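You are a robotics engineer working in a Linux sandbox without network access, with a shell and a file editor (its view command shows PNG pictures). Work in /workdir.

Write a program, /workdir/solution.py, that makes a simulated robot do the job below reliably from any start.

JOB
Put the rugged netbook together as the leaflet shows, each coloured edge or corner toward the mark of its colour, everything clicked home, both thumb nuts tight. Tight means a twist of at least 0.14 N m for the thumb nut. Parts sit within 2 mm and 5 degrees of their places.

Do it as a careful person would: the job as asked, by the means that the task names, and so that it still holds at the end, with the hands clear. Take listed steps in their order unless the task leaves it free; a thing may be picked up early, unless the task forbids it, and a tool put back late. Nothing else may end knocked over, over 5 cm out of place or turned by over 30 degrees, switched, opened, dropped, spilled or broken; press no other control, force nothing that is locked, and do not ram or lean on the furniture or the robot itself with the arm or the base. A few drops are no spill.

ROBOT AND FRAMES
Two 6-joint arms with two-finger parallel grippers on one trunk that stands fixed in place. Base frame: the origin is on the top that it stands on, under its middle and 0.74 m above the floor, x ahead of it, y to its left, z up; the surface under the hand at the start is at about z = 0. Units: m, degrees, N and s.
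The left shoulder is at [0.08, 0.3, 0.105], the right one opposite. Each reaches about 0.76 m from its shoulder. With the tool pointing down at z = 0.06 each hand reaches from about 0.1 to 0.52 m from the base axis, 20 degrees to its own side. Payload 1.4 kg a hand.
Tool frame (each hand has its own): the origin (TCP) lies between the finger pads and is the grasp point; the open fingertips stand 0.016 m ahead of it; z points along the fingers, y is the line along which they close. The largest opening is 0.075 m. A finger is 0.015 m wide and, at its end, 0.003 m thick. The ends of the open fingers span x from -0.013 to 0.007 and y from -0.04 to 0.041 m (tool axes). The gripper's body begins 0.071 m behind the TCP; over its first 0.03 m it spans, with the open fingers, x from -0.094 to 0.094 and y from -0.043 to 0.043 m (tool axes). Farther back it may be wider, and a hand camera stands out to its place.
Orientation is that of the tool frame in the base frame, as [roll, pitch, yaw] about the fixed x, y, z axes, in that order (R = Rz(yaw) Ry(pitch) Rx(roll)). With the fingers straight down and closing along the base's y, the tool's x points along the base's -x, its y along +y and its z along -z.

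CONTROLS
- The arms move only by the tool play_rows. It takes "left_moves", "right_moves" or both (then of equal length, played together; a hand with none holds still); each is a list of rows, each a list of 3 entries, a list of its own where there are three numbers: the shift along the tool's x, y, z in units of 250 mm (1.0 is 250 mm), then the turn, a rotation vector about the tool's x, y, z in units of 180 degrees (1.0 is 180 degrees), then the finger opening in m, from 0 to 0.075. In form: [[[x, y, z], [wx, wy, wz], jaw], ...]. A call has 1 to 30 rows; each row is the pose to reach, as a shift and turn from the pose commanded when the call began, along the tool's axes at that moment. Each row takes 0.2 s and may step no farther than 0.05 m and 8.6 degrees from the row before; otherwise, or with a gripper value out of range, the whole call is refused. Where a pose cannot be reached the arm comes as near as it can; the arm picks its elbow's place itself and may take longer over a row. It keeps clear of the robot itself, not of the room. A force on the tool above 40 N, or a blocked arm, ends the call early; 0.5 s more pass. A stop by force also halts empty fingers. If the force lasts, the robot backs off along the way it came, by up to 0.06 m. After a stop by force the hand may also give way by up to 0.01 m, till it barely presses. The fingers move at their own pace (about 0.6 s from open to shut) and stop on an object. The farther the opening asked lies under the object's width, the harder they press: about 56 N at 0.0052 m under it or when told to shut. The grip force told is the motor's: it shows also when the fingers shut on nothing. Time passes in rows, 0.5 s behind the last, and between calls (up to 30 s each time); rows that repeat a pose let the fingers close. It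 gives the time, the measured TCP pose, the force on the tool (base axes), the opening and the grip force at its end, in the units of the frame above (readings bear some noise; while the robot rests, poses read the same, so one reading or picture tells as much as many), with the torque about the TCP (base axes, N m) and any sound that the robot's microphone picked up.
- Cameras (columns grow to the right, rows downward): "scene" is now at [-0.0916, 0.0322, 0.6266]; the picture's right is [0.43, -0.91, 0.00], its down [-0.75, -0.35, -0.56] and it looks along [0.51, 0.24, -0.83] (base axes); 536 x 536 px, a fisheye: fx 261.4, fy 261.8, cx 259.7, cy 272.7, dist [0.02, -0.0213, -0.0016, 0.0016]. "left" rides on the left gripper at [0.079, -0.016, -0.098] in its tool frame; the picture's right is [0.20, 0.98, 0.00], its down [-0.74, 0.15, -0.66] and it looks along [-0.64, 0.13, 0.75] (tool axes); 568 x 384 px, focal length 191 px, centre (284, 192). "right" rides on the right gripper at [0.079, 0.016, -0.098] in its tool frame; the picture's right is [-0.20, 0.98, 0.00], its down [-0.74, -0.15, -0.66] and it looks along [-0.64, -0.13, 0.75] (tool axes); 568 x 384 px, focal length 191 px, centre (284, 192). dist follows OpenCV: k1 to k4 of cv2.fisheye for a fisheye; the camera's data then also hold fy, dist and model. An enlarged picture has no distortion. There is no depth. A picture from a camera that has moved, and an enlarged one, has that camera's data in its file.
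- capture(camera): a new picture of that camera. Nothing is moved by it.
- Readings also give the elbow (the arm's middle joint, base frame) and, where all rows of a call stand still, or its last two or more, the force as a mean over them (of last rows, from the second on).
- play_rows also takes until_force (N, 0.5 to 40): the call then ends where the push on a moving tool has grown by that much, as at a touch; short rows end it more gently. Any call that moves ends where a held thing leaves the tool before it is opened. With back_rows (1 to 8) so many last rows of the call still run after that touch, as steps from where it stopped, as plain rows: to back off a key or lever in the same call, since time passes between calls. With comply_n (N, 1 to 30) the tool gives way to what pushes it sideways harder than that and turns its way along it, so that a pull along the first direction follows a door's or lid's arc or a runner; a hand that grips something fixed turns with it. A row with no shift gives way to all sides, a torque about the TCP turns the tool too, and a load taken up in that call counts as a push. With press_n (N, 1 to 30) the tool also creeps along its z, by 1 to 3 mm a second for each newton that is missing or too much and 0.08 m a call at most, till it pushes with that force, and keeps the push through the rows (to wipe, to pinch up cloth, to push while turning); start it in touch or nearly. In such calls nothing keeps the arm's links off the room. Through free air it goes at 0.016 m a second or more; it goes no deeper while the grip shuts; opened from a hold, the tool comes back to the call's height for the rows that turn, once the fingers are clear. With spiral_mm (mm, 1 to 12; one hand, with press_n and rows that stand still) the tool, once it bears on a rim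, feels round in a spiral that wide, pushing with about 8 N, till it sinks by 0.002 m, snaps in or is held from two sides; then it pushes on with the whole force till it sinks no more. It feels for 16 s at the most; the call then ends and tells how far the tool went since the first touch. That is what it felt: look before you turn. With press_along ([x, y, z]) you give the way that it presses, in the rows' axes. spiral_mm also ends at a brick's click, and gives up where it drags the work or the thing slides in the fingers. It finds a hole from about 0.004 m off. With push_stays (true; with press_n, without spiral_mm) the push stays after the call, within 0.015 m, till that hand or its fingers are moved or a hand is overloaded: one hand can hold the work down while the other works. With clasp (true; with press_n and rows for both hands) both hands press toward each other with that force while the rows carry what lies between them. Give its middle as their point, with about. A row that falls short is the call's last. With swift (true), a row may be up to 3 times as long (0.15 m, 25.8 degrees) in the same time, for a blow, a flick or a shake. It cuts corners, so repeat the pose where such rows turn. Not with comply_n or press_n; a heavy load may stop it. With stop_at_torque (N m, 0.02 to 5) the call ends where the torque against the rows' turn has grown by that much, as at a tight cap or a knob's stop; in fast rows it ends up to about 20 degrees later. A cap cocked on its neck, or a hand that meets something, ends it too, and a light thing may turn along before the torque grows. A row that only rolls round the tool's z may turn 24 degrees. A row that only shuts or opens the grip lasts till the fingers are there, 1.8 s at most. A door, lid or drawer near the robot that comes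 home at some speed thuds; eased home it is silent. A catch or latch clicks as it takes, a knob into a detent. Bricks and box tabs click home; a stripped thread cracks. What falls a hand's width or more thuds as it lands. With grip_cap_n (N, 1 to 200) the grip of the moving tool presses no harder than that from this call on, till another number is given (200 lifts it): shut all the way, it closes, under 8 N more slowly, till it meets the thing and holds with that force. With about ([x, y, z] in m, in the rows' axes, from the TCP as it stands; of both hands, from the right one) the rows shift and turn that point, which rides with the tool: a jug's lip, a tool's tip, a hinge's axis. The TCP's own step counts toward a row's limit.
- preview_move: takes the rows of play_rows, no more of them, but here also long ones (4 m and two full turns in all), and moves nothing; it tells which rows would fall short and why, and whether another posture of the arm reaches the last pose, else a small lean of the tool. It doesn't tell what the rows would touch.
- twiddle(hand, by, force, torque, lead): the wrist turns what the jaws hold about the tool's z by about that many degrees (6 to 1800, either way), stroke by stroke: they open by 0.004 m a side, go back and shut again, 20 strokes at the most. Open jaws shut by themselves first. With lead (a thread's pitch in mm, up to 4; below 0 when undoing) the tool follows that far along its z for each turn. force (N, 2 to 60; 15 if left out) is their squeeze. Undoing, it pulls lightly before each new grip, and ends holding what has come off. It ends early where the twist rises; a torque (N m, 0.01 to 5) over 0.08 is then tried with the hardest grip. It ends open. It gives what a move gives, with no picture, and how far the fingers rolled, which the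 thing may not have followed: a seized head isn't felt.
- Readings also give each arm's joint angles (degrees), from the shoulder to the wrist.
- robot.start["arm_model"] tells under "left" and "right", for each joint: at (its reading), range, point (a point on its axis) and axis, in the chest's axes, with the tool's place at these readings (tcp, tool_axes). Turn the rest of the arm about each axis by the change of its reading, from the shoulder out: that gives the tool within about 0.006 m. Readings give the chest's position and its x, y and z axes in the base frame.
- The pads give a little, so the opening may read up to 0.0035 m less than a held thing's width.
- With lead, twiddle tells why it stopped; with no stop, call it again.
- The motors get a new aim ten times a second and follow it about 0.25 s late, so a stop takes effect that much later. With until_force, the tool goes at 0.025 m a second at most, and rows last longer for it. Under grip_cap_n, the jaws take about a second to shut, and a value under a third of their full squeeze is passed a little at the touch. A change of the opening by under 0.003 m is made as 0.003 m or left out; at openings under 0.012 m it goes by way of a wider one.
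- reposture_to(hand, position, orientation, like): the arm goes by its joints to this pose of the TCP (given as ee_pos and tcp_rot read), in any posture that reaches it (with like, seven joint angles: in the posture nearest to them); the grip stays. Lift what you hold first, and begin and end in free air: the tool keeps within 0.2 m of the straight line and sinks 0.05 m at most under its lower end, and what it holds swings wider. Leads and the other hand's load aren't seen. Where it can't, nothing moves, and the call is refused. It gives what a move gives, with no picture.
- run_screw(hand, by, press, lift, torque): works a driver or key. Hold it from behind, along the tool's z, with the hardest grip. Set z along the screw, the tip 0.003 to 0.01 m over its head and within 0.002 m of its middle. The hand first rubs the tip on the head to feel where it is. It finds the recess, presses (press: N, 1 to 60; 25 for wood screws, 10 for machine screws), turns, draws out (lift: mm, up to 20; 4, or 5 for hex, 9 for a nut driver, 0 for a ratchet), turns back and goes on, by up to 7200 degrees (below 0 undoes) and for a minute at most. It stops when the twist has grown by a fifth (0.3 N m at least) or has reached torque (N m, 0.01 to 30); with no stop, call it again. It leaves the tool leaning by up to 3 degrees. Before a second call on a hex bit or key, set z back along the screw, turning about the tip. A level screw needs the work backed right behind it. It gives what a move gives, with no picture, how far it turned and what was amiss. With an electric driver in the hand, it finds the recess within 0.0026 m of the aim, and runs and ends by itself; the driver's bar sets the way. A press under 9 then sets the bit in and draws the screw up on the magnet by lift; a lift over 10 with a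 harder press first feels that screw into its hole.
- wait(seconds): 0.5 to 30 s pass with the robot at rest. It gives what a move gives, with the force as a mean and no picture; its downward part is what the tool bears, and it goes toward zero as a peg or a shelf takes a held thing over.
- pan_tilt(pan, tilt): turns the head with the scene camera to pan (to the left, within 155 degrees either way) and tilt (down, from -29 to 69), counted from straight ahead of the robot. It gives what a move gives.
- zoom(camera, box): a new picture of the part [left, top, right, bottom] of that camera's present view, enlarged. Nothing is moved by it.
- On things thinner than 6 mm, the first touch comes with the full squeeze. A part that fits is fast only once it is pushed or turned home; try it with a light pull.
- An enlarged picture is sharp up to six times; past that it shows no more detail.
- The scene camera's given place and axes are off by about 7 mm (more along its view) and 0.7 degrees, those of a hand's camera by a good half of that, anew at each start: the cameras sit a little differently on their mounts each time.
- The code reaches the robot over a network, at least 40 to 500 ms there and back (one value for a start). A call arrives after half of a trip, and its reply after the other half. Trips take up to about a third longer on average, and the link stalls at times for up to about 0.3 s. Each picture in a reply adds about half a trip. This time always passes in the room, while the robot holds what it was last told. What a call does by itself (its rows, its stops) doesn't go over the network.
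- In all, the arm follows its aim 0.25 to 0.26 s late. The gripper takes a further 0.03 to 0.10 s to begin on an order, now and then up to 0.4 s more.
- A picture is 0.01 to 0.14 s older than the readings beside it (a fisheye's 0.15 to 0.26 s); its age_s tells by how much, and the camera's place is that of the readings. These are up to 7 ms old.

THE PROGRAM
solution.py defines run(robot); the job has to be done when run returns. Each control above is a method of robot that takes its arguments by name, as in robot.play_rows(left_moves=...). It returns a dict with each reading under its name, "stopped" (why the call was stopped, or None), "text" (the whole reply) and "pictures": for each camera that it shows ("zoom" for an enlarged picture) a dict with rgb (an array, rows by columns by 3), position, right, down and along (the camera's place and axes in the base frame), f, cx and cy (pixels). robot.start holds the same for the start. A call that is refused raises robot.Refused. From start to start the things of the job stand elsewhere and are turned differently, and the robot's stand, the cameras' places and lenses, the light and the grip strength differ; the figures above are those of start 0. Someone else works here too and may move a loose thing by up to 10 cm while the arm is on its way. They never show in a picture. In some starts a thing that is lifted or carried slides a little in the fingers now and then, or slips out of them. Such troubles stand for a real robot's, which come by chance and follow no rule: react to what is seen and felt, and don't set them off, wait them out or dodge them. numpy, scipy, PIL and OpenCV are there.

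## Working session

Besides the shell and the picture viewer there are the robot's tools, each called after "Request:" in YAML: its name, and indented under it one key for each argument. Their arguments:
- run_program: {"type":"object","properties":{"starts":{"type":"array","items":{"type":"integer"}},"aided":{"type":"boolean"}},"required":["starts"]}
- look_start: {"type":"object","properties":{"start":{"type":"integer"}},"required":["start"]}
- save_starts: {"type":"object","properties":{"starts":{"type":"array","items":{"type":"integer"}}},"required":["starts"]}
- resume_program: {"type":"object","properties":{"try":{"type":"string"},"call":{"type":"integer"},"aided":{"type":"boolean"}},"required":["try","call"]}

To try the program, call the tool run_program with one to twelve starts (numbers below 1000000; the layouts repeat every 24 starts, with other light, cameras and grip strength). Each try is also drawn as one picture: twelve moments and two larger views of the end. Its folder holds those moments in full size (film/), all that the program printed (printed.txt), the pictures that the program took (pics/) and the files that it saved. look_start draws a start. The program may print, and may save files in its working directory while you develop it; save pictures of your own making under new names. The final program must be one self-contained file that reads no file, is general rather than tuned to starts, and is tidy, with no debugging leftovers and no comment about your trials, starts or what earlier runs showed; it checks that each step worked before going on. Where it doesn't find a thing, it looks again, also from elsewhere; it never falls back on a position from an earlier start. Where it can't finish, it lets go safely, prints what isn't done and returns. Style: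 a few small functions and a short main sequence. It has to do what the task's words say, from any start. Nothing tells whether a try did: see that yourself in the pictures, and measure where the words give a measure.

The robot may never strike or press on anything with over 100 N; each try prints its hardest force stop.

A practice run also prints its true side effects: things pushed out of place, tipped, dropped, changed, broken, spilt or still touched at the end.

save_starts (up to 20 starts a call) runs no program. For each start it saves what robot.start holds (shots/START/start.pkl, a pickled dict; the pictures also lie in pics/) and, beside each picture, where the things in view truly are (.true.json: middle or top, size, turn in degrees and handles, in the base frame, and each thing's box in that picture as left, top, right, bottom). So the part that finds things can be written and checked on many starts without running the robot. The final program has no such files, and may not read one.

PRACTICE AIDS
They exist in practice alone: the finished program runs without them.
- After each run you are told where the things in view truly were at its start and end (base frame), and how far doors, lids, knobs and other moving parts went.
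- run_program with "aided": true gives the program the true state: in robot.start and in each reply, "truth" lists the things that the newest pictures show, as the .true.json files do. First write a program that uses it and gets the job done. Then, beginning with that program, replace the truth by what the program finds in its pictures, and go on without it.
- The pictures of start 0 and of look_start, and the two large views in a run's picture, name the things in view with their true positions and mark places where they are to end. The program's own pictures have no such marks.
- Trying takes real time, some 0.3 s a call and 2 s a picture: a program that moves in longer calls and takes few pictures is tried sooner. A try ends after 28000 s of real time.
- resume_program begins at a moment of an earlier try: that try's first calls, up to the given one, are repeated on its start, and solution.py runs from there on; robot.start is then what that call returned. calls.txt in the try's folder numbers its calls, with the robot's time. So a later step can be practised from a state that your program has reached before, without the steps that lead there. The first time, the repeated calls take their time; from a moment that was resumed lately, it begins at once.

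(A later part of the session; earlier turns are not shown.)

```bash
cd /workdir/dev && wc -l vis.py shapes.py arm.py plan.py survey.py work.py main.py && cat ed.py && cat work.py
```

```text
   371 vis.py
   106 shapes.py
   334 arm.py
   117 plan.py
   276 survey.py
   469 work.py
   208 main.py
  1881 total
def sub(path, old, new):
    path='/workdir/dev/'+path; s=open(path).read()
    assert s.count(old)==1,(path,old[:70],s.count(old))
    open(path,'w').write(s.replace(old,new))
def span(path, first, nxt, new):
    path='/workdir/dev/'+path; s=open(path).read(); a=s.index(first); b=s.index(nxt,a+1) if nxt else len(s)
    open(path,'w').write(s[:a]+new+s[b:])
from survey import *


# ---------------------------------------------------------------- looking closely

def spin(kind):
    """Whether a turn of such a part about its upright shows; as a factor for the doubt about that turn."""
    return 0.001 if KINDS[kind].turns > 2 else 1


def measure(view, part, guess, doubt, others):
    """Fits the part near the guess or else askew; returns its place and the share of its edges that were seen."""
    place, share, _ = best_fit(view, part.shape, guess, doubt, others, (3, 2, 1, 0.6), 6)
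    if share < 0.85:
        tilt = min(12, 0.45 / np.abs(part.shape.corners).max())
        doubt = spread((6, 6, 4), (tilt, tilt, 1.5 * tilt * spin(part.kind)))
        askew = best_fit(view, part.shape, guess @ flat(z=0.003), doubt, others, (5, 3, 2, 1, 0.6), 40 if share < 0.7 else 15)
        log('askew', share, askew[1], between(guess, askew[0]) * U)
        place, share, _ = askew if askew[1] > share + 0.15 else (place, share, _)
    return view.place @ place, share


def locate(job, arm, part, radius):
    """Finds a part on the bench within radius of where it is thought to lie; returns the share of its edges seen."""
    view = arm.look(apply(part.place, part.shape.corners), radius + 0.008)
    guess, turns, tilt = inv(view.place) @ part.place, KINDS[part.kind].turns, 5 if part.kind == 'heat sink' else 0.7
    alike = 1
    if radius:
        yaws = [0] if turns > 2 else range(-12, 13, 4) if radius < 0.05 else range(0, 360 // turns, 6)
        alike, guess = search(view, part.shape, guess, radius, yaws, seen_from(view, job.screens(part.kind)))
        log('search', part.kind, radius, float(alike))
        if alike < 0.35:
            show('nofind', view, [(part.shape, guess)])
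            return 0
    place, share = measure(view, part, guess, spread((6, 6, 5), (tilt, tilt, 4 * spin(part.kind))), view.blind)
    log('locate', part.kind, share, between(part.place, place) * U, place[:3, 3] * 1e3)
    log('TRUE', part.kind, place)
    show('locate', view, [(part.shape, inv(view.place) @ place)])
    if share < (0.45 if alike > 0.6 else 0.75):
        return 0
    part.place = place
    return share


def rummage(job, view, kind, target, radius):
    """Looks near the target for a part that may lie askew on other things; returns it with a rating."""
    shape, turns, found = SHAPES[kind], KINDS[kind].turns, []
    others = seen_from(view, [*job.furniture, *job.things()])
    for height in (0, 0.012, BOARD_HEIGHT + 0.004, BOARD_HEIGHT + 0.017):
        guess = inv(view.place) @ flat(*target[:2], height)
        _, guess = search(view, shape, guess, radius, range(0, 360 // turns if turns < 3 else 1, 6), others, True)
        place, share = measure(view, Part(kind, guess), guess, spread((6, 6, 6), (5, 5, 5 * spin(kind))), others)
        alike, _ = search(view, shape, inv(view.place) @ place, 2 * MM, [0], others)
        log('rummage', kind, height, float(alike), share, place[:3, 3] * 1e3, yaw_of(place), np.degrees(np.arccos(place[2, 2])))
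        found.append(((alike + share / 2) * (alike > 0.4 and share > 0.5), Part(kind, place)))
    return max(found, key=lambda pair: pair[0])


def register(job, arm, view, doubt):
    """Corrects the arm's idea of where its hand is by what the view shows of the netbook."""
    guess = inv(view.place) @ job.netbook
    others = seen_from(view, [(part.shape, part.place) for part in job.loose if part is arm.held or job.in_netbook(part)])
    place, share, _ = fit(view, job.built, guess, spread(doubt, doubt / 6), others, (doubt + 2, doubt / 2 + 1.5, 1.5, 1))
    log('register', share, between(guess, place) * U)
    if share < (0.5 if doubt > 3 else 0.25):
        show('noreg', view, [(job.built, place)])
        raise Mishap("the netbook isn't seen where it stood")
    arm.drift = job.netbook @ inv(view.place @ place) @ arm.drift
    view.place = arm.hand() @ arm.mount


def regauge(job, arm, view, reach):
    """Measures how the held part sits between the fingers, where it may have slid."""
    part, closing, guess = arm.held, np.abs(arm.grasp[:3, 1]) > 0.7, inv(arm.grasp @ arm.mount)
    others, share = seen_from(view, [(job.built, job.netbook)]), -1
    for shift, pivot, tries in ((max(reach / 2, 1.5), reach, 8), (5, 8, 30)):
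        doubt = spread(np.where(closing, 0.3, shift), np.where(closing, pivot, shift / 8) * [1, 1, spin(part.kind)])
        if share < 0.6:
            found = best_fit(view, part.shape, guess, doubt, others, (min(pivot, 5), min(0.6 * pivot, 3), 1, 0.6, 0.6), tries, 0.7)
            log('regauge', found[1], between(guess, found[0]) * U)
            place, share = found[:2] if found[1] > share + 0.08 else (place, share)
    show('held', view, [(part.shape, place), (job.built, inv(view.place) @ job.netbook)])
    if share < 0.35:
        raise Mishap(f"the {part.kind} isn't seen between the fingers")
    arm.grasp, part.place = inv(arm.mount @ place), view.place @ place
    log('TRUE', part.kind, part.place)


def sight_load(job, arm, doubt):
    """Looks at the netbook and at the part that the hand holds over it."""
    arm.held.place = arm.hand() @ inv(arm.grasp)
    view = arm.look(apply(arm.held.place, arm.held.shape.corners), 0.2 if doubt > 3 else 0.04)
    register(job, arm, view, doubt)
    regauge(job, arm, view, max(doubt, 2))


def inspect(job, arm, part, doubt=2):
    """Measures where a part lies in the netbook."""
    view = arm.look(apply(part.place, part.shape.corners), 0.2 if doubt > 3 else 0.04)
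    register(job, arm, view, doubt)
    place, share = measure(view, part, inv(view.place) @ part.place, spread((3, 3, 2), (2, 2, 4 * spin(part.kind))),
                           seen_from(view, [(job.built, job.netbook)]))
    log('inspect', part.kind, share, between(part.place, place) * U)
    log('TRUE', part.kind, place)
    show('inspect', view, [(part.shape, inv(view.place) @ place), (job.built, inv(view.place) @ job.netbook)])
    if share < 0.4:
        job.lose(part)
        raise Mishap(f"the {part.kind} isn't seen where it was put")
    part.place = place


def misfit(kind, goal, place):
    """How far the part's guides lie to the side of the goal and how far above it, and the part's tilt."""
    off, lever, turns = between(goal, place), KINDS[kind].lever * MM, KINDS[kind].turns
    twist = (off[5] + np.pi / turns) % (2 * np.pi / turns) - np.pi / turns
    tilt = np.linalg.norm((inv(goal) @ place)[:2, 2])
    log('misfit', off * U)
    return np.linalg.norm(off[:2]) + lever * abs(twist) / 2, off[2] + lever * tilt / 2, tilt


# ---------------------------------------------------------------- taking parts and putting them down

def settle(arm, goal, rise, tolerance, lever):
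    """Corrects the posture until the shoulder alone would lower the hand to the goal; returns how far it was off."""
    errors = []
    for attempt in range(20):
        landing = arm.swung(arm.angles, goal[2, 3])
        miss = np.r_[goal[:3, 3] - arm.hand(landing)[:3, 3], turn_of(goal @ inv(arm.hand(landing)))]
        error = np.linalg.norm(miss[:2]) + abs(miss[5]) * lever * MM
        above, tilt = arm.hand()[2, 3] - goal[2, 3], np.degrees(np.linalg.norm(miss[3:5]))
        errors.append(error + max(above - 2 * rise, 0))
        log('align', attempt, miss * U, 'above', above * 1e3)
        posed = tilt < 1.5 + attempt / 10 and -4 * MM < above - rise < 5 * MM
        if posed and error < tolerance * (1 + attempt / 8):
            return errors[0]
        if attempt % 5 == 4 and min(errors[-3:]) > 1.5 * MM:  # it may be caught on something
            rise += 4 * MM
            arm.rise(rise - above + 4 * MM, rests=3)
        elif posed and error < 5 * MM:
            steps = np.linalg.solve(arm.chain.jacobian(landing)[np.ix_([2, 0, 1, 5], [1, 3, 4, 5])], miss[[2, 0, 1, 5]])
            arm.adjust([arm.angles + np.r_[0, 0, 0, steps[1:]]])
        else:
            arm.adjust(arm.straight(arm.angles, arm.swung(arm.reach(goal), goal[2, 3] + rise), 0.008))
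    raise Mishap(f"the {arm.side} hand doesn't settle")


def descend(arm, height):
    """Lowers the hand to about this height, the last bit in small steps, unless something is in the way."""
    if arm.hand()[2, 3] > height + 2 * MM:
        arm.lower(height + 2 * MM)
    for _ in range(6):
        if arm.hand()[2, 3] > height + 0.5 * MM:
            remaining = arm.swung(arm.angles, height) - arm.angles
            arm.send([arm.command + np.clip(0.7 * remaining, 0.0015, 0.005) * [0, 1, 0, 0, 0, 0]])


def take(job, arm, part, hold):
    """From above the part, brings the fingers round it and shuts them; for a thin part they go down to the bench."""
    goal, top = part.place @ hold.grasp, part.shape.corners[:, 2].max() - hold.grasp[2, 3]
    rise = max(top + 5 * MM, 8 * MM, BOARD_HEIGHT * job.in_netbook(part) + 0.018 - goal[2, 3])
    arm.jaw = min(widest(goal, hold.width + hold.slack, job.things(part)), WIDE)
    arm.adjust(arm.line(flat(z=rise + 2 * MM) @ goal))
    settle(arm, goal, rise, 1.2 * MM, hold.width / MM / 2)
    touch = 1.5 * MM * (top < 5 * MM and not job.in_netbook(part) and not job.on_mat(part.place))
    arm.lower(goal[2, 3] + MM - touch)
    arm.trim(goal[2, 3] - touch)
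    arm.grip(0.0)
    slip = between(hold.grasp, inv(part.place) @ arm.hand())
    log('gripped', slip * U, arm.width * 1e3, hold.width * 1e3, arm.reply[arm.side + '_grip_force'])
    if arm.width < 3 * MM and not job.in_netbook(part):
        job.lose(part)
    if not -5 * MM < arm.width - hold.width < 1.5 * MM + hold.slack or slip[2] > 4 * MM:
        raise Mishap(f"the fingers didn't close on the {part.kind} as they should")
    arm.held, arm.hold, arm.grasp = part, hold._replace(hand=arm.hand()), nudge(hold.grasp, slip * [1, 0, 1, 0, 1, 0])


def lift(job, arm):
    """Raises the held part, with a pull that stays light if the part is stuck in the netbook."""
    part, before = arm.held, arm.hand()
    arm.rise(0.02, rests=3)
    if job.in_netbook(part) and arm.hand()[2, 3] < before[2, 3] + 0.005:
        arm.follow(arm.line(before))
        release(job, arm)
        part.seated = arm.clicked = True
        raise Mishap(f'the {part.kind} is fast already')


def strayed(hold, part):
    """How far the part lies from where the hold was planned for, with its turn counted in."""
    return np.linalg.norm(between(hold.hand @ inv(hold.grasp), part.place) * [1, 1, 1, 0.15, 0.15, 0.07])


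def approach(job, arm, part, hold):
    """From above the hold, finds the part on the bench, if need be from higher up; returns whether it was seen."""
    share = locate(job, arm, part, 0.025)
    if not share or strayed(hold, part) > 0.02:
        arm.rise(0.05, rests=3)
        if not (locate(job, arm, part, 0.12) or share):
            return False
        share, job.loose = 0, [other for other in job.loose if other is part or other.kind != part.kind
                               or np.linalg.norm(between(other.place, part.place)[:2]) > 0.015]
    if strayed(hold, part) < 0.02 and (share < 0.8 or strayed(hold, part) > 0.008):
        arm.adjust(arm.line(flat(z=0.025) @ part.place @ hold.grasp))
        locate(job, arm, part, 0)
    return True


def pick(job, part, hold):
    """Goes to the part and takes it; returns False if it lies otherwise now, so that a new plan is needed."""
    arm = job.use(hold.arm)
    arm.jaw, arm.drift, part.place = min(hold.width + hold.slack + 0.024, WIDE), np.eye(4), hold.hand @ inv(hold.grasp)
    arm.travel(arm.reach(flat(z=0.035) @ hold.hand))
    if job.in_netbook(part):
        inspect(job, arm, part, 5)
    elif not approach(job, arm, part, hold):
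        job.lose(part)
        return False
    if strayed(hold, part) > 0.02:
        return False
    take(job, arm, part, hold)
    lift(job, arm)
    return True


def release(job, arm):
    """Opens the fingers as far as there is room, and rises."""
    part, arm.held = arm.held, None
    part.place = arm.hand() @ inv(arm.grasp)
    arm.grip(widest(arm.hand(), arm.width + 1.2 * MM, job.things(part)))
    arm.rise(part.shape.corners[:, 2].max() - arm.grasp[2, 3] + 0.012, rests=3)


def lay_down(job, arm, hand):
    """Puts the held part down on the bench, with the hand in this pose."""
    part, arm.drift = arm.held, np.eye(4)
    arm.travel(arm.reach(flat(z=0.014) @ hand))
    with suppress(Mishap):
        settle(arm, hand, 0.01, 1.5 * MM, 0)
    descend(arm, hand[2, 3] - 0.004)
    log('laid', between(hand, arm.hand()) * U)
    release(job, arm)
    part.place = flat(*part.place[:2, 3], (hand @ inv(arm.hold.grasp))[2, 3], yaw_of(part.place))


# ---------------------------------------------------------------- setting parts into the netbook

FIRM = (10, 15, 20, 25, 30, 35)

# The battery goes into its tight bay one end first, bears on the wall there and lets the other end down. These are its
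# shifts (mm) and tilts (degrees) from where it would lie level with the rim, each with the push that it is given (N).
TIPPING = [(pose(np.array(shift) * MM, turn([0, np.radians(tilt), 0])), np.array(push)) for *shift, tilt, push in [
    (-5, 2.5, 7, 4, (0, 0, 0)), (-5, 2.5, -2, 4, (0, 0, 0)), (1, 2.5, -2, 3.5, (2, 0, 0)), (1, 2.5, -5, 1.5, (3, 0, 0)),
    (1, 2.5, -9, 0, (3, 0, 0)), (0, 0, -10, 0, (0, -1.5, 0))]]


def wiggle(arm):
    """Shakes the wrist a little, to help a part that rests on the edge of its guides to slide in."""
    ways = np.array([[1, 0, 1], [0, 1, -1], [-1, 0, 1], [0, -1, -1], [0.5, 0, 0.5], [0, 0.5, 0], [0, 0, 0]])
    arm.send([arm.command + np.r_[0, 0, 0, way * (arm.play[3:] + 0.02)] for way in ways for _ in range(2)], rests=1)


def enter(arm, level, depth):
    """Lowers the held part into its guides, which begin so far above the hand's level at their bottom."""
    def above():
        return arm.hand()[2, 3] - level

    descend(arm, level + max(depth - 4 * MM, -0.5 * MM))
    log('touch', above() * 1e3, 'depth', depth * 1e3)
    if above() > max(depth - 2 * MM, 2.5 * MM):
        wiggle(arm)
        log('wiggled', above() * 1e3)
    if 2 * MM < above() < depth - 1.5 * MM:
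        arm.rise(-above() - 2 * MM, rests=3)
        log('sunk', above() * 1e3)
    if above() > 1.5 * MM:
        arm.press(6)
        log('eased', above() * 1e3)
    if 3 * MM < above() < depth - 5 * MM:
        arm.press(*FIRM[:2])
        log('forced', above() * 1e3)


def stop_for(job, arm, goal):
    """The pose above the goal in which the held part stops, on its catch or as the fingers can't go lower."""
    for height in np.arange(KINDS[arm.held.kind].proud, 20, 0.5) * MM:
        if finger_gap(flat(z=height) @ goal @ arm.grasp, arm.width + 1.2 * MM, job.things(arm.held)) > 0:
            break
    return flat(z=height) @ goal


def aim_at(job, arm, place, tolerance):
    """Brings the held part over this place, looking again after each correction."""
    for look in range(4):
        sight_load(job, arm, 1.5 if look else 5)
        if settle(arm, place @ arm.grasp, 0.008, tolerance, KINDS[arm.held.kind].lever) < 2.5 * MM and look:
            return


def insert(job, seat, hold):
    """Carries the held part to its seat and sets it in, trying again till it clicks or is seen within its guides."""
    arm, goal, kind, allowance = hold.arm, hold.hand @ inv(hold.grasp), KINDS[seat.kind], np.eye(4)
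    entry = flat(z=job.netbook[2, 3] + seat.entry - goal[2, 3]) @ goal
    (first, _), *later = [(entry @ step, push) for step, push in TIPPING] if seat.kind == 'battery' else [(entry, 0)]
    arm.travel(arm.reach(flat(z=0.02) @ first @ arm.grasp))
    for attempt in range(3 if later else 6):
        aim_at(job, arm, allowance @ first, (1.5 if later else 0.6) * MM)
        stop = stop_for(job, arm, goal)
        depth = entry[2, 3] - stop[2, 3]
        if depth < -4.5 * MM:
            raise Mishap(f'the {seat.kind} is held too low')
        for place, push in later:
            arm.bear(arm.angles, goal[:3, :3] @ push)
            arm.follow(arm.line(place @ arm.grasp))
            log('tipped', between(entry, arm.hand() @ inv(arm.grasp)) * U, arm.reply.get(arm.side + '_mean force'))
            arm.bear(arm.angles)
        enter(arm, (stop @ arm.grasp)[2, 3], depth)
        if job.clicked():
            return
        sight_load(job, arm, 1.5)
        aside, above, tilt = misfit(seat.kind, stop, arm.held.place)
        log('SEATED', attempt, aside * 1e3, above * 1e3, depth * 1e3)
        if seat.kind == 'foot' and aside < 3 * MM:
            arm.press(*FIRM)
        limit = (4 + attempt) * MM if later else depth - max(2 - attempt / 3, 1) * MM
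        inside = aside < 2.5 * MM and above < limit and tilt * kind.lever < 4
        resting = aside < (1.2 + attempt / 4) * MM and above < max(depth, 0) + 1.5 * MM
        if job.clicked() or inside or resting and (seat.entry < 7 * MM or depth < 2 * MM):
            return
        # A part that rests on its guides is at a known height, so what the camera says beyond that is its error of depth.
        sight = arm.held.place[:3, 3] - (arm.hand() @ arm.mount)[:3, 3]
        error = np.clip(arm.held.place[2, 3] - entry[2, 3] + 0.5 * MM, -3 * MM, 3 * MM)
        allowance = flat(*sight[:2] / sight[2] * error * (attempt % 3 < 2 and not later))
        log('allowance', allowance[:2, 3] * 1e3)
        arm.rise(max(depth - above, 0) + 0.012, rests=3)
    raise Mishap(f"the {seat.kind} doesn't go into its seat")


def set_in(job, seat, hold):
    """Sets the held part into its seat and lets go."""
    part = hold.arm.held
    for arm in job.arms:
        arm.clicked = False
    insert(job, seat, hold)
    release(job, hold.arm)
    part.place, part.seated = flat(z=KINDS[seat.kind].proud * MM) @ hold.hand @ inv(hold.grasp), True


def hover(job, arm, part, hand):
    """Brings this arm's open hand to a pose over the part in the netbook, and measures where the part lies."""
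    far = arm is not job.at_work or arm.hand()[2, 3] > 0.15 or np.abs(arm.reach(hand) - arm.angles).max() > 0.3
    if far:
        job.use(arm).jaw, arm.drift = 0.04, np.eye(4)
        arm.travel(arm.reach(hand))
    inspect(job, arm, part, 5 if far else 2)


def push(arm, hand, rise, forces):
    """Presses with the shut fingertips where they would be in this pose, coming from that far above it."""
    arm.grip(0.0)
    settle(arm, hand, rise, 1.5 * MM, 0)
    arm.lower(hand[2, 3] - 2 * MM)
    before = arm.hand()[2, 3] - hand[2, 3]  #D
    arm.press(*forces)
    log('PUSHED', before * 1e3, between(hand, arm.hand()) * U, arm.clicked)
    arm.rise(0.012)
    arm.jaw = 0.04
    arm.rise(0.012, rests=3)


def pushing_hold(job, part, goal, used):
    """A strong posture with room for the shut fingertips on the middle of the seated part, unlike those used before."""
    def strain(hold):
        angles = hold.arm.solve(hold.hand)
        way = np.abs(angles - hold.arm.angles).max() if hold.arm is job.at_work else 2
        alike = sum(np.abs(hold.hand - other.hand).max() < 0.4 for other in used)
        return hold.strain + way + 3 * alike + max(35 - hold.arm.strength(angles), 0) / 2 * bool(KINDS[part.kind].proud)

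    top = 1 - part.shape.cast(UP, np.array([[0, 0, -1], [5 * MM, 0, -1]]))[0].min()
    return min((hold for yaw in range(0, 180, 15) for hold in holds(
        job.arms, 'fingertips', goal @ flat(z=top, yaw=yaw), job.things(part), 0)), key=strain)


def secure(job, seat, part):
    """Pushes on the middle of the part till it has clicked or, if it has no catch, is seen to lie flat in its seat."""
    kind, goal, used = KINDS[seat.kind], job.netbook @ seat.place, []
    for pushes in range(5):
        if job.clicked():
            return
        hold = pushing_hold(job, part, goal, used)
        log('push', hold.arm.side, hold.strain, hold.arm.strength(hold.arm.solve(hold.hand)), yaw_of(inv(goal) @ hold.hand))
        hover(job, hold.arm, part, flat(z=kind.proud * MM + 0.022) @ hold.hand)
        aside, above, tilt = misfit(seat.kind, goal, part.place)
        square = aside < 2.2 * MM and above < (kind.proud + 2.2) * MM and tilt < np.radians(3)
        log('CHECK', seat.kind, aside * 1e3, above * 1e3, np.degrees(tilt), square)
        if square and not kind.proud and (pushes or above < MM):
            return
        if aside > 3.5 * MM or tilt * kind.lever > 4 + kind.proud or pushes > 1 + 2 * square:
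            break
        firm = bool(kind.proud and (square or pushes))
        push(hold.arm, hold.hand, max(above, 0) + 0.008, FIRM if firm else FIRM[:1])
        used += [hold] * firm
    part.seated = False
    raise Mishap(f"the {seat.kind} doesn't lie in its seat")


# ---------------------------------------------------------------- the thumb nuts

TIGHT = 0.26  # N m as read, of which the joints' friction makes up about 0.07


def stroke_for(job, place):
    """The arm that can turn a nut at this place the farthest, and the hand's poses for that clockwise stroke."""
    hands, runs = np.array([place @ flat(z=3 * MM, yaw=-yaw) @ flat(-2 * MM) for yaw in range(0, 720, 7)]), []
    for arm in job.arms:
        angles = arm.solve(hands)
        clear = np.minimum(arm.chain.room(angles), arm.chain.room(arm.solve(flat(z=0.015) @ hands))) > 4
        clear[clear] = [arm.space(arm.balls(posture)) > 5 * MM for posture in angles[clear]]
        runs += [(arm, hands[first:last]) for first, last in np.flatnonzero(np.diff(np.r_[0, clear, 0])).reshape(-1, 2)]
    return max(runs, key=lambda run: len(run[1]))


def turn_nut(arm, hands, squeeze):
    """Gives a nut one stroke, piece by piece; returns whether the wrist felt it tight.

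    The fingers slide on a tight nut, so their squeeze limits the twist.
    """
    postures = arm.solve(hands)
    now = np.abs(postures[:, 5] - arm.angles[5]).argmin()
    arm.follow([*arm.solve(flat(z=2 * MM) @ hands[now::-1]), postures[0]], ease=True)
    arm.trim(hands[0, 2, 3])
    arm.grip(0.0, grip_cap_n=squeeze, rests=4)
    for piece in np.array_split(postures[1:], len(hands) // 4):
        if not 0.016 < arm.width < 0.022:
            raise Mishap("the fingers aren't round the nut")
        arm.follow(piece, rests=1)
        twist = arm.reply[arm.side + '_torque'][2]
        log('TW', twist, arm.width * 1e3, arm.reply[arm.side + '_grip_force'], (arm.hand() - hands[0])[2, 3] * 1e3)
        if twist > TIGHT:
            break
    arm.grip(0.04, grip_cap_n=200)
    return twist > TIGHT


def tighten(job, seat, part):
    """Turns the nut down until it has been felt to be tight in two strokes, and is seen to be down."""
    goal, felt = job.netbook @ seat.place, 0
    arm, hands = stroke_for(job, goal)
    log('STROKE', arm.side, 7 * (len(hands) - 1))
    hover(job, arm, part, flat(z=0.022) @ hands[0])
    for squeeze in (36, 36, 36, 42, 48, 56):
        aside, height, _ = misfit('nut', goal, part.place)
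        log('NUT', felt, aside * 1e3, height * 1e3)
        if aside > 3 * MM:
            part.seated = False
            raise Mishap("the nut isn't on its stud")
        if felt > 1 and height < 2 * MM:
            return
        arm.jaw, felt = 0.04, min(felt, 1)
        try:
            for _ in range(230 // len(hands)):
                felt += felt < 2 and turn_nut(arm, hands, squeeze)
        except Mishap as trouble:
            print(trouble)
            log('MISHAP nut', trouble)
            arm.grip(0.04, grip_cap_n=200)
        part.place = goal @ flat(z=0 if felt else max(height - 3.5 * MM, 0))
        arm.rise(goal[2, 3] + 0.024 - arm.hand()[2, 3], rests=3)
        inspect(job, arm, part, 4)
    raise Mishap("the nut doesn't get tight")
```

```bash
cd /workdir/dev && cat plan.py
```

```text
from arm import *


# ---------------------------------------------------------------- what goes where, and how it can be held

Kind = namedtuple('Kind', 'turns lever perch weight proud grips')
Seat = namedtuple('Seat', 'kind place entry')
Hold = namedtuple('Hold', 'strain arm key hand grasp width slack leeway')
Move = namedtuple('Move', 'strain start end')

# For each kind of part: how many turns leave it looking the same; how far out its guides lie and how high it is laid
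# out (mm); its weight (N); how far above its seat it rests on its catch, if it has one (mm); and its grips as the place
# of the fingertips, the turn of the closing line from the part's y, and the width.
KINDS = {
    'fan': Kind(2, 30, 0, 0, 0, [(0, 0, 2.5, 0, 50), (0, 0, 2.5, 90, 50)]),
    'processor': Kind(1, 18, 12, 0, 0, [(0, 0, -1, 0, 35), (0, 0, -1, 90, 35)]),
    'heat sink': Kind(1, 28, 3, 1, 0, [(-6, 0, 0, 0, 40.2), (10, 0, 0, 0, 40.2), (0, -8, 0, 90, 60.4)]),
    'clip': Kind(2, 28, 12, 0, 2, [(0, 0, 0, 0, 10.8)]),
    'coin cell': Kind(24, 0, 12, 0, 1.5, [(0, 0, -1, 0, 20)]),
    'wireless card': Kind(1, 15, 12, 0, 2, [(0, 0, -1.2, 0, 26.9), (0, 0, -1.2, 90, 30)]),
    'memory': Kind(1, 34, 12, 0, 1.2, [(0, 0, -0.2, 0, 29.9), (0, 0, -0.2, 90, 67.8)]),
    'speaker': Kind(2, 24, 0, 0, 0, [(0, 0, 3.5, 0, 15.8), (0, 0, 3.5, 90, 56)]),
    'inlet': Kind(1, 8, 0, 0, 0, [(0, -3, 7.5, 90, 13.6)]),
    'disk': Kind(1, 39, 0, 0.5, 0, [(0, 0, 2, 90, 54)]),
    'cover': Kind(1, 70, 0, 1.2, 0, [(0, 0, 4, 0, 13)]),
    'nut': Kind(24, 0, 0, 0, 4, [(0, 0, 2.5, 0, 19.6)]),
    'battery': Kind(1, 70, 0, 3, 5, [(0, 0, 16, 0, 47.4)]),
    'foot': Kind(24, 0, 0, 0, 0.5, [(0, 0, 3.5, 0, 18)]),
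    'fingertips': Kind(1, 0, 0, 0, 0, [(0, 0, 0, 0, 0)]),
}
MAKESHIFTS = {'heat sink': [(-48, 12.1, 1.5, 0, 7.5), (-96.3, -27, 0, 90, 12.9)], 'inlet': [(0, 0, 4, 0, 15.7)],
              'clip': [(0, 0, -0.5, 90, 65.8)]}
SKEWS = (0, -12, 12, -24, 24)

# The leaflet's order: the kind, its place in the netbook (mm and degrees) and the height at which its guides begin.
SEATS = [Seat(kind, flat(x * MM, y * MM, z * MM, yaw), entry * MM) for kind, x, y, z, yaw, entry in [
    ('fan', -77.9, 19.5, 0, 0, 7), ('processor', -16.05, 45.5, 2, 0, 4.7), ('heat sink', -16.05, 45.5, 5, 0, 14.4),
    ('clip', -16.05, 45.5, 10.5, 30.26, 14.4), ('coin cell', 33, 38.5, 2.45, 0, 6.2),
    ('wireless card', -80.1, -26.5, 2, 0, 4.7), ('memory', -4.05, -1.5, 2, 0, 4.7), ('memory', -4.05, -45.5, 2, 0, 4.7),
    ('speaker', -78, -55.5, 0, 0, 8), ('speaker', 78, -55.5, 0, 0, 8), ('inlet', 92, 65.5, 0, 0, 4.7),
    ('disk', 80, 9.5, 0, 0, 4.7), ('cover', 0, 0, 15, 0, 25), *[('nut', x, y, 17, 0, 25) for x, y in STUDS],
    ('battery', 0, 108, -3, 0, 14.8), *[('foot', x, y, RIM, 0, 18.4) for x, y in PEGS]]]


@lru_cache(None)
def grasps(kind):
    """Arrays of hand poses in the part's frame, of their widths, leans and skews, and of whether they are makeshifts.

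    Each grip is taken from both sides and leans about the closing line. Makeshifts only serve to fetch a part nearer.
    """
    grips, turns = KINDS[kind].grips, KINDS[kind].turns
    found = [(flat(x * MM, y * MM, z * MM, yaw + side + skew) @ pose(rotation=turn([0, np.radians(lean), 0]))
              @ flat(-np.clip(lean / 25, -1, 1) * 5 * MM), width * MM, lean, np.radians(abs(skew)), skew != 0 or k >= len(grips))
             for k, (x, y, z, yaw, width) in enumerate(grips + MAKESHIFTS.get(kind, []))
             for side, lean, skew in product((0, 180), range(-45, 46, 5), SKEWS if turns < 3 and width < 55 else [0])]
    return [np.array(column) for column in zip(*found)]


def finger_gap(hand, opening, things):
    """The least gap between the fingers and the things, which are (shape, pose) pairs."""
    own, gaps = fingers(round(min(opening, WIDE), 3)), [0.01]
    points = np.r_[own.edges[own.edges[:, 2] < 0.03][::2, :3], own.corners]
    for shape, place in things:
        relative = inv(place) @ hand
        if np.linalg.norm(relative[:2, 3]) < 0.08 + np.linalg.norm(shape.corners, axis=1).max():
            gaps += [shape.gaps(apply(relative, points)).min(), own.gaps(apply(inv(relative), shape.corners)).min()]
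    return min(gaps)


def widest(hand, width, things):
    """An opening of the fingers that shares the free space between the part and the things round it."""
    gap = finger_gap(hand, width + 3 * MM, things)
    return next((width + spare for spare in np.array([18, 13, 9, 6]) * MM
                 if finger_gap(hand, width + spare, things) > min(spare / 4, gap - 0.1 * MM)), width + 4 * MM)


def holds(arms, kind, place, things, spare, lift=0.0, leeway=0.0, partners=None):
    """Yields the easiest way for each arm and grasp to hold a part at this place, with the jaws opened by spare.

    In the netbook, where the fingers may have to stay higher, lift tells by how much. With leeway, holds may be makeshifts
    and use up that much of the margin round the furniture. With partners, only their arms and grasps are tried.
    """
    (poses, widths, leans, skews, makeshifts), turns, options, done = grasps(kind), KINDS[kind].turns, [], set()
    hands = np.array([place @ flat(yaw=360 * k / turns) @ poses for k in range(turns)])
    for arm in arms:
        angles = arm.solve(hands)
        room = np.minimum(arm.chain.room(angles), arm.chain.room(arm.solve(flat(z=0.02) @ hands)) + 2)
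        strains = (6 / np.maximum(room, 1) + (leans / 15) ** 2 * (1 + KINDS[kind].weight * (lift > 0))
                   + np.maximum(0.8 - angles[..., 2], 0) * 7 + 8 * skews)
        options += [(strains[k, n], arm, (arm.side, n), hands[k, n], angles[k, n]) for k, n in np.argwhere(room > 3)
                    if ((arm.side, n) in partners if partners is not None else leeway or not makeshifts[n])]
    for strain, arm, key, hand, angles in sorted(options, key=lambda o: o[0] + (partners[o[2]].strain if partners else 0)):
        if key in done:
            continue
        grasp, width, skew, balls = poses[key[1]], widths[key[1]], skews[key[1]], arm.balls(angles, loaded=False)[:-2]
        slack, clearance = width / np.cos(skew) - width + 0.016 * np.tan(skew), (balls[:, 2] - balls[:, 3]).min()
        space = min(arm.space(balls), clearance) if clearance > 0 else -1
        gap = finger_gap(flat(z=lift) @ hand, width + slack + spare, things) if space > -leeway else 0
        if gap > 0.2 * MM and ball_gap(balls[balls[:, 3] > 0.01], things) > -5 * MM:
            crowding = 12 * MM / (gap + 2 * MM) + (0.01 / (space + 0.004) if space > 0 else 2.5 - 2 * space / MM)
            done.add(key)
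            yield Hold(strain + crowding, arm, key, hand, grasp, width, slack, leeway)


@lru_cache(None)
def route_gap(arm, *angles):
    return arm.route(arm.ready, np.array(angles))[0]


def reachable(hold):
    return route_gap(hold.arm, *hold.arm.solve(hold.hand)) > -1.3 * hold.leeway - 2 * MM


def paired(partners, others):
    """The first of the other holds whose partner of the same arm and grasp can be reached, as a move; or None."""
    return next((Move(partners[hold.key].strain + hold.strain, partners[hold.key], hold) for hold in others
                 if hold.key in partners and reachable(partners[hold.key])), None)
```

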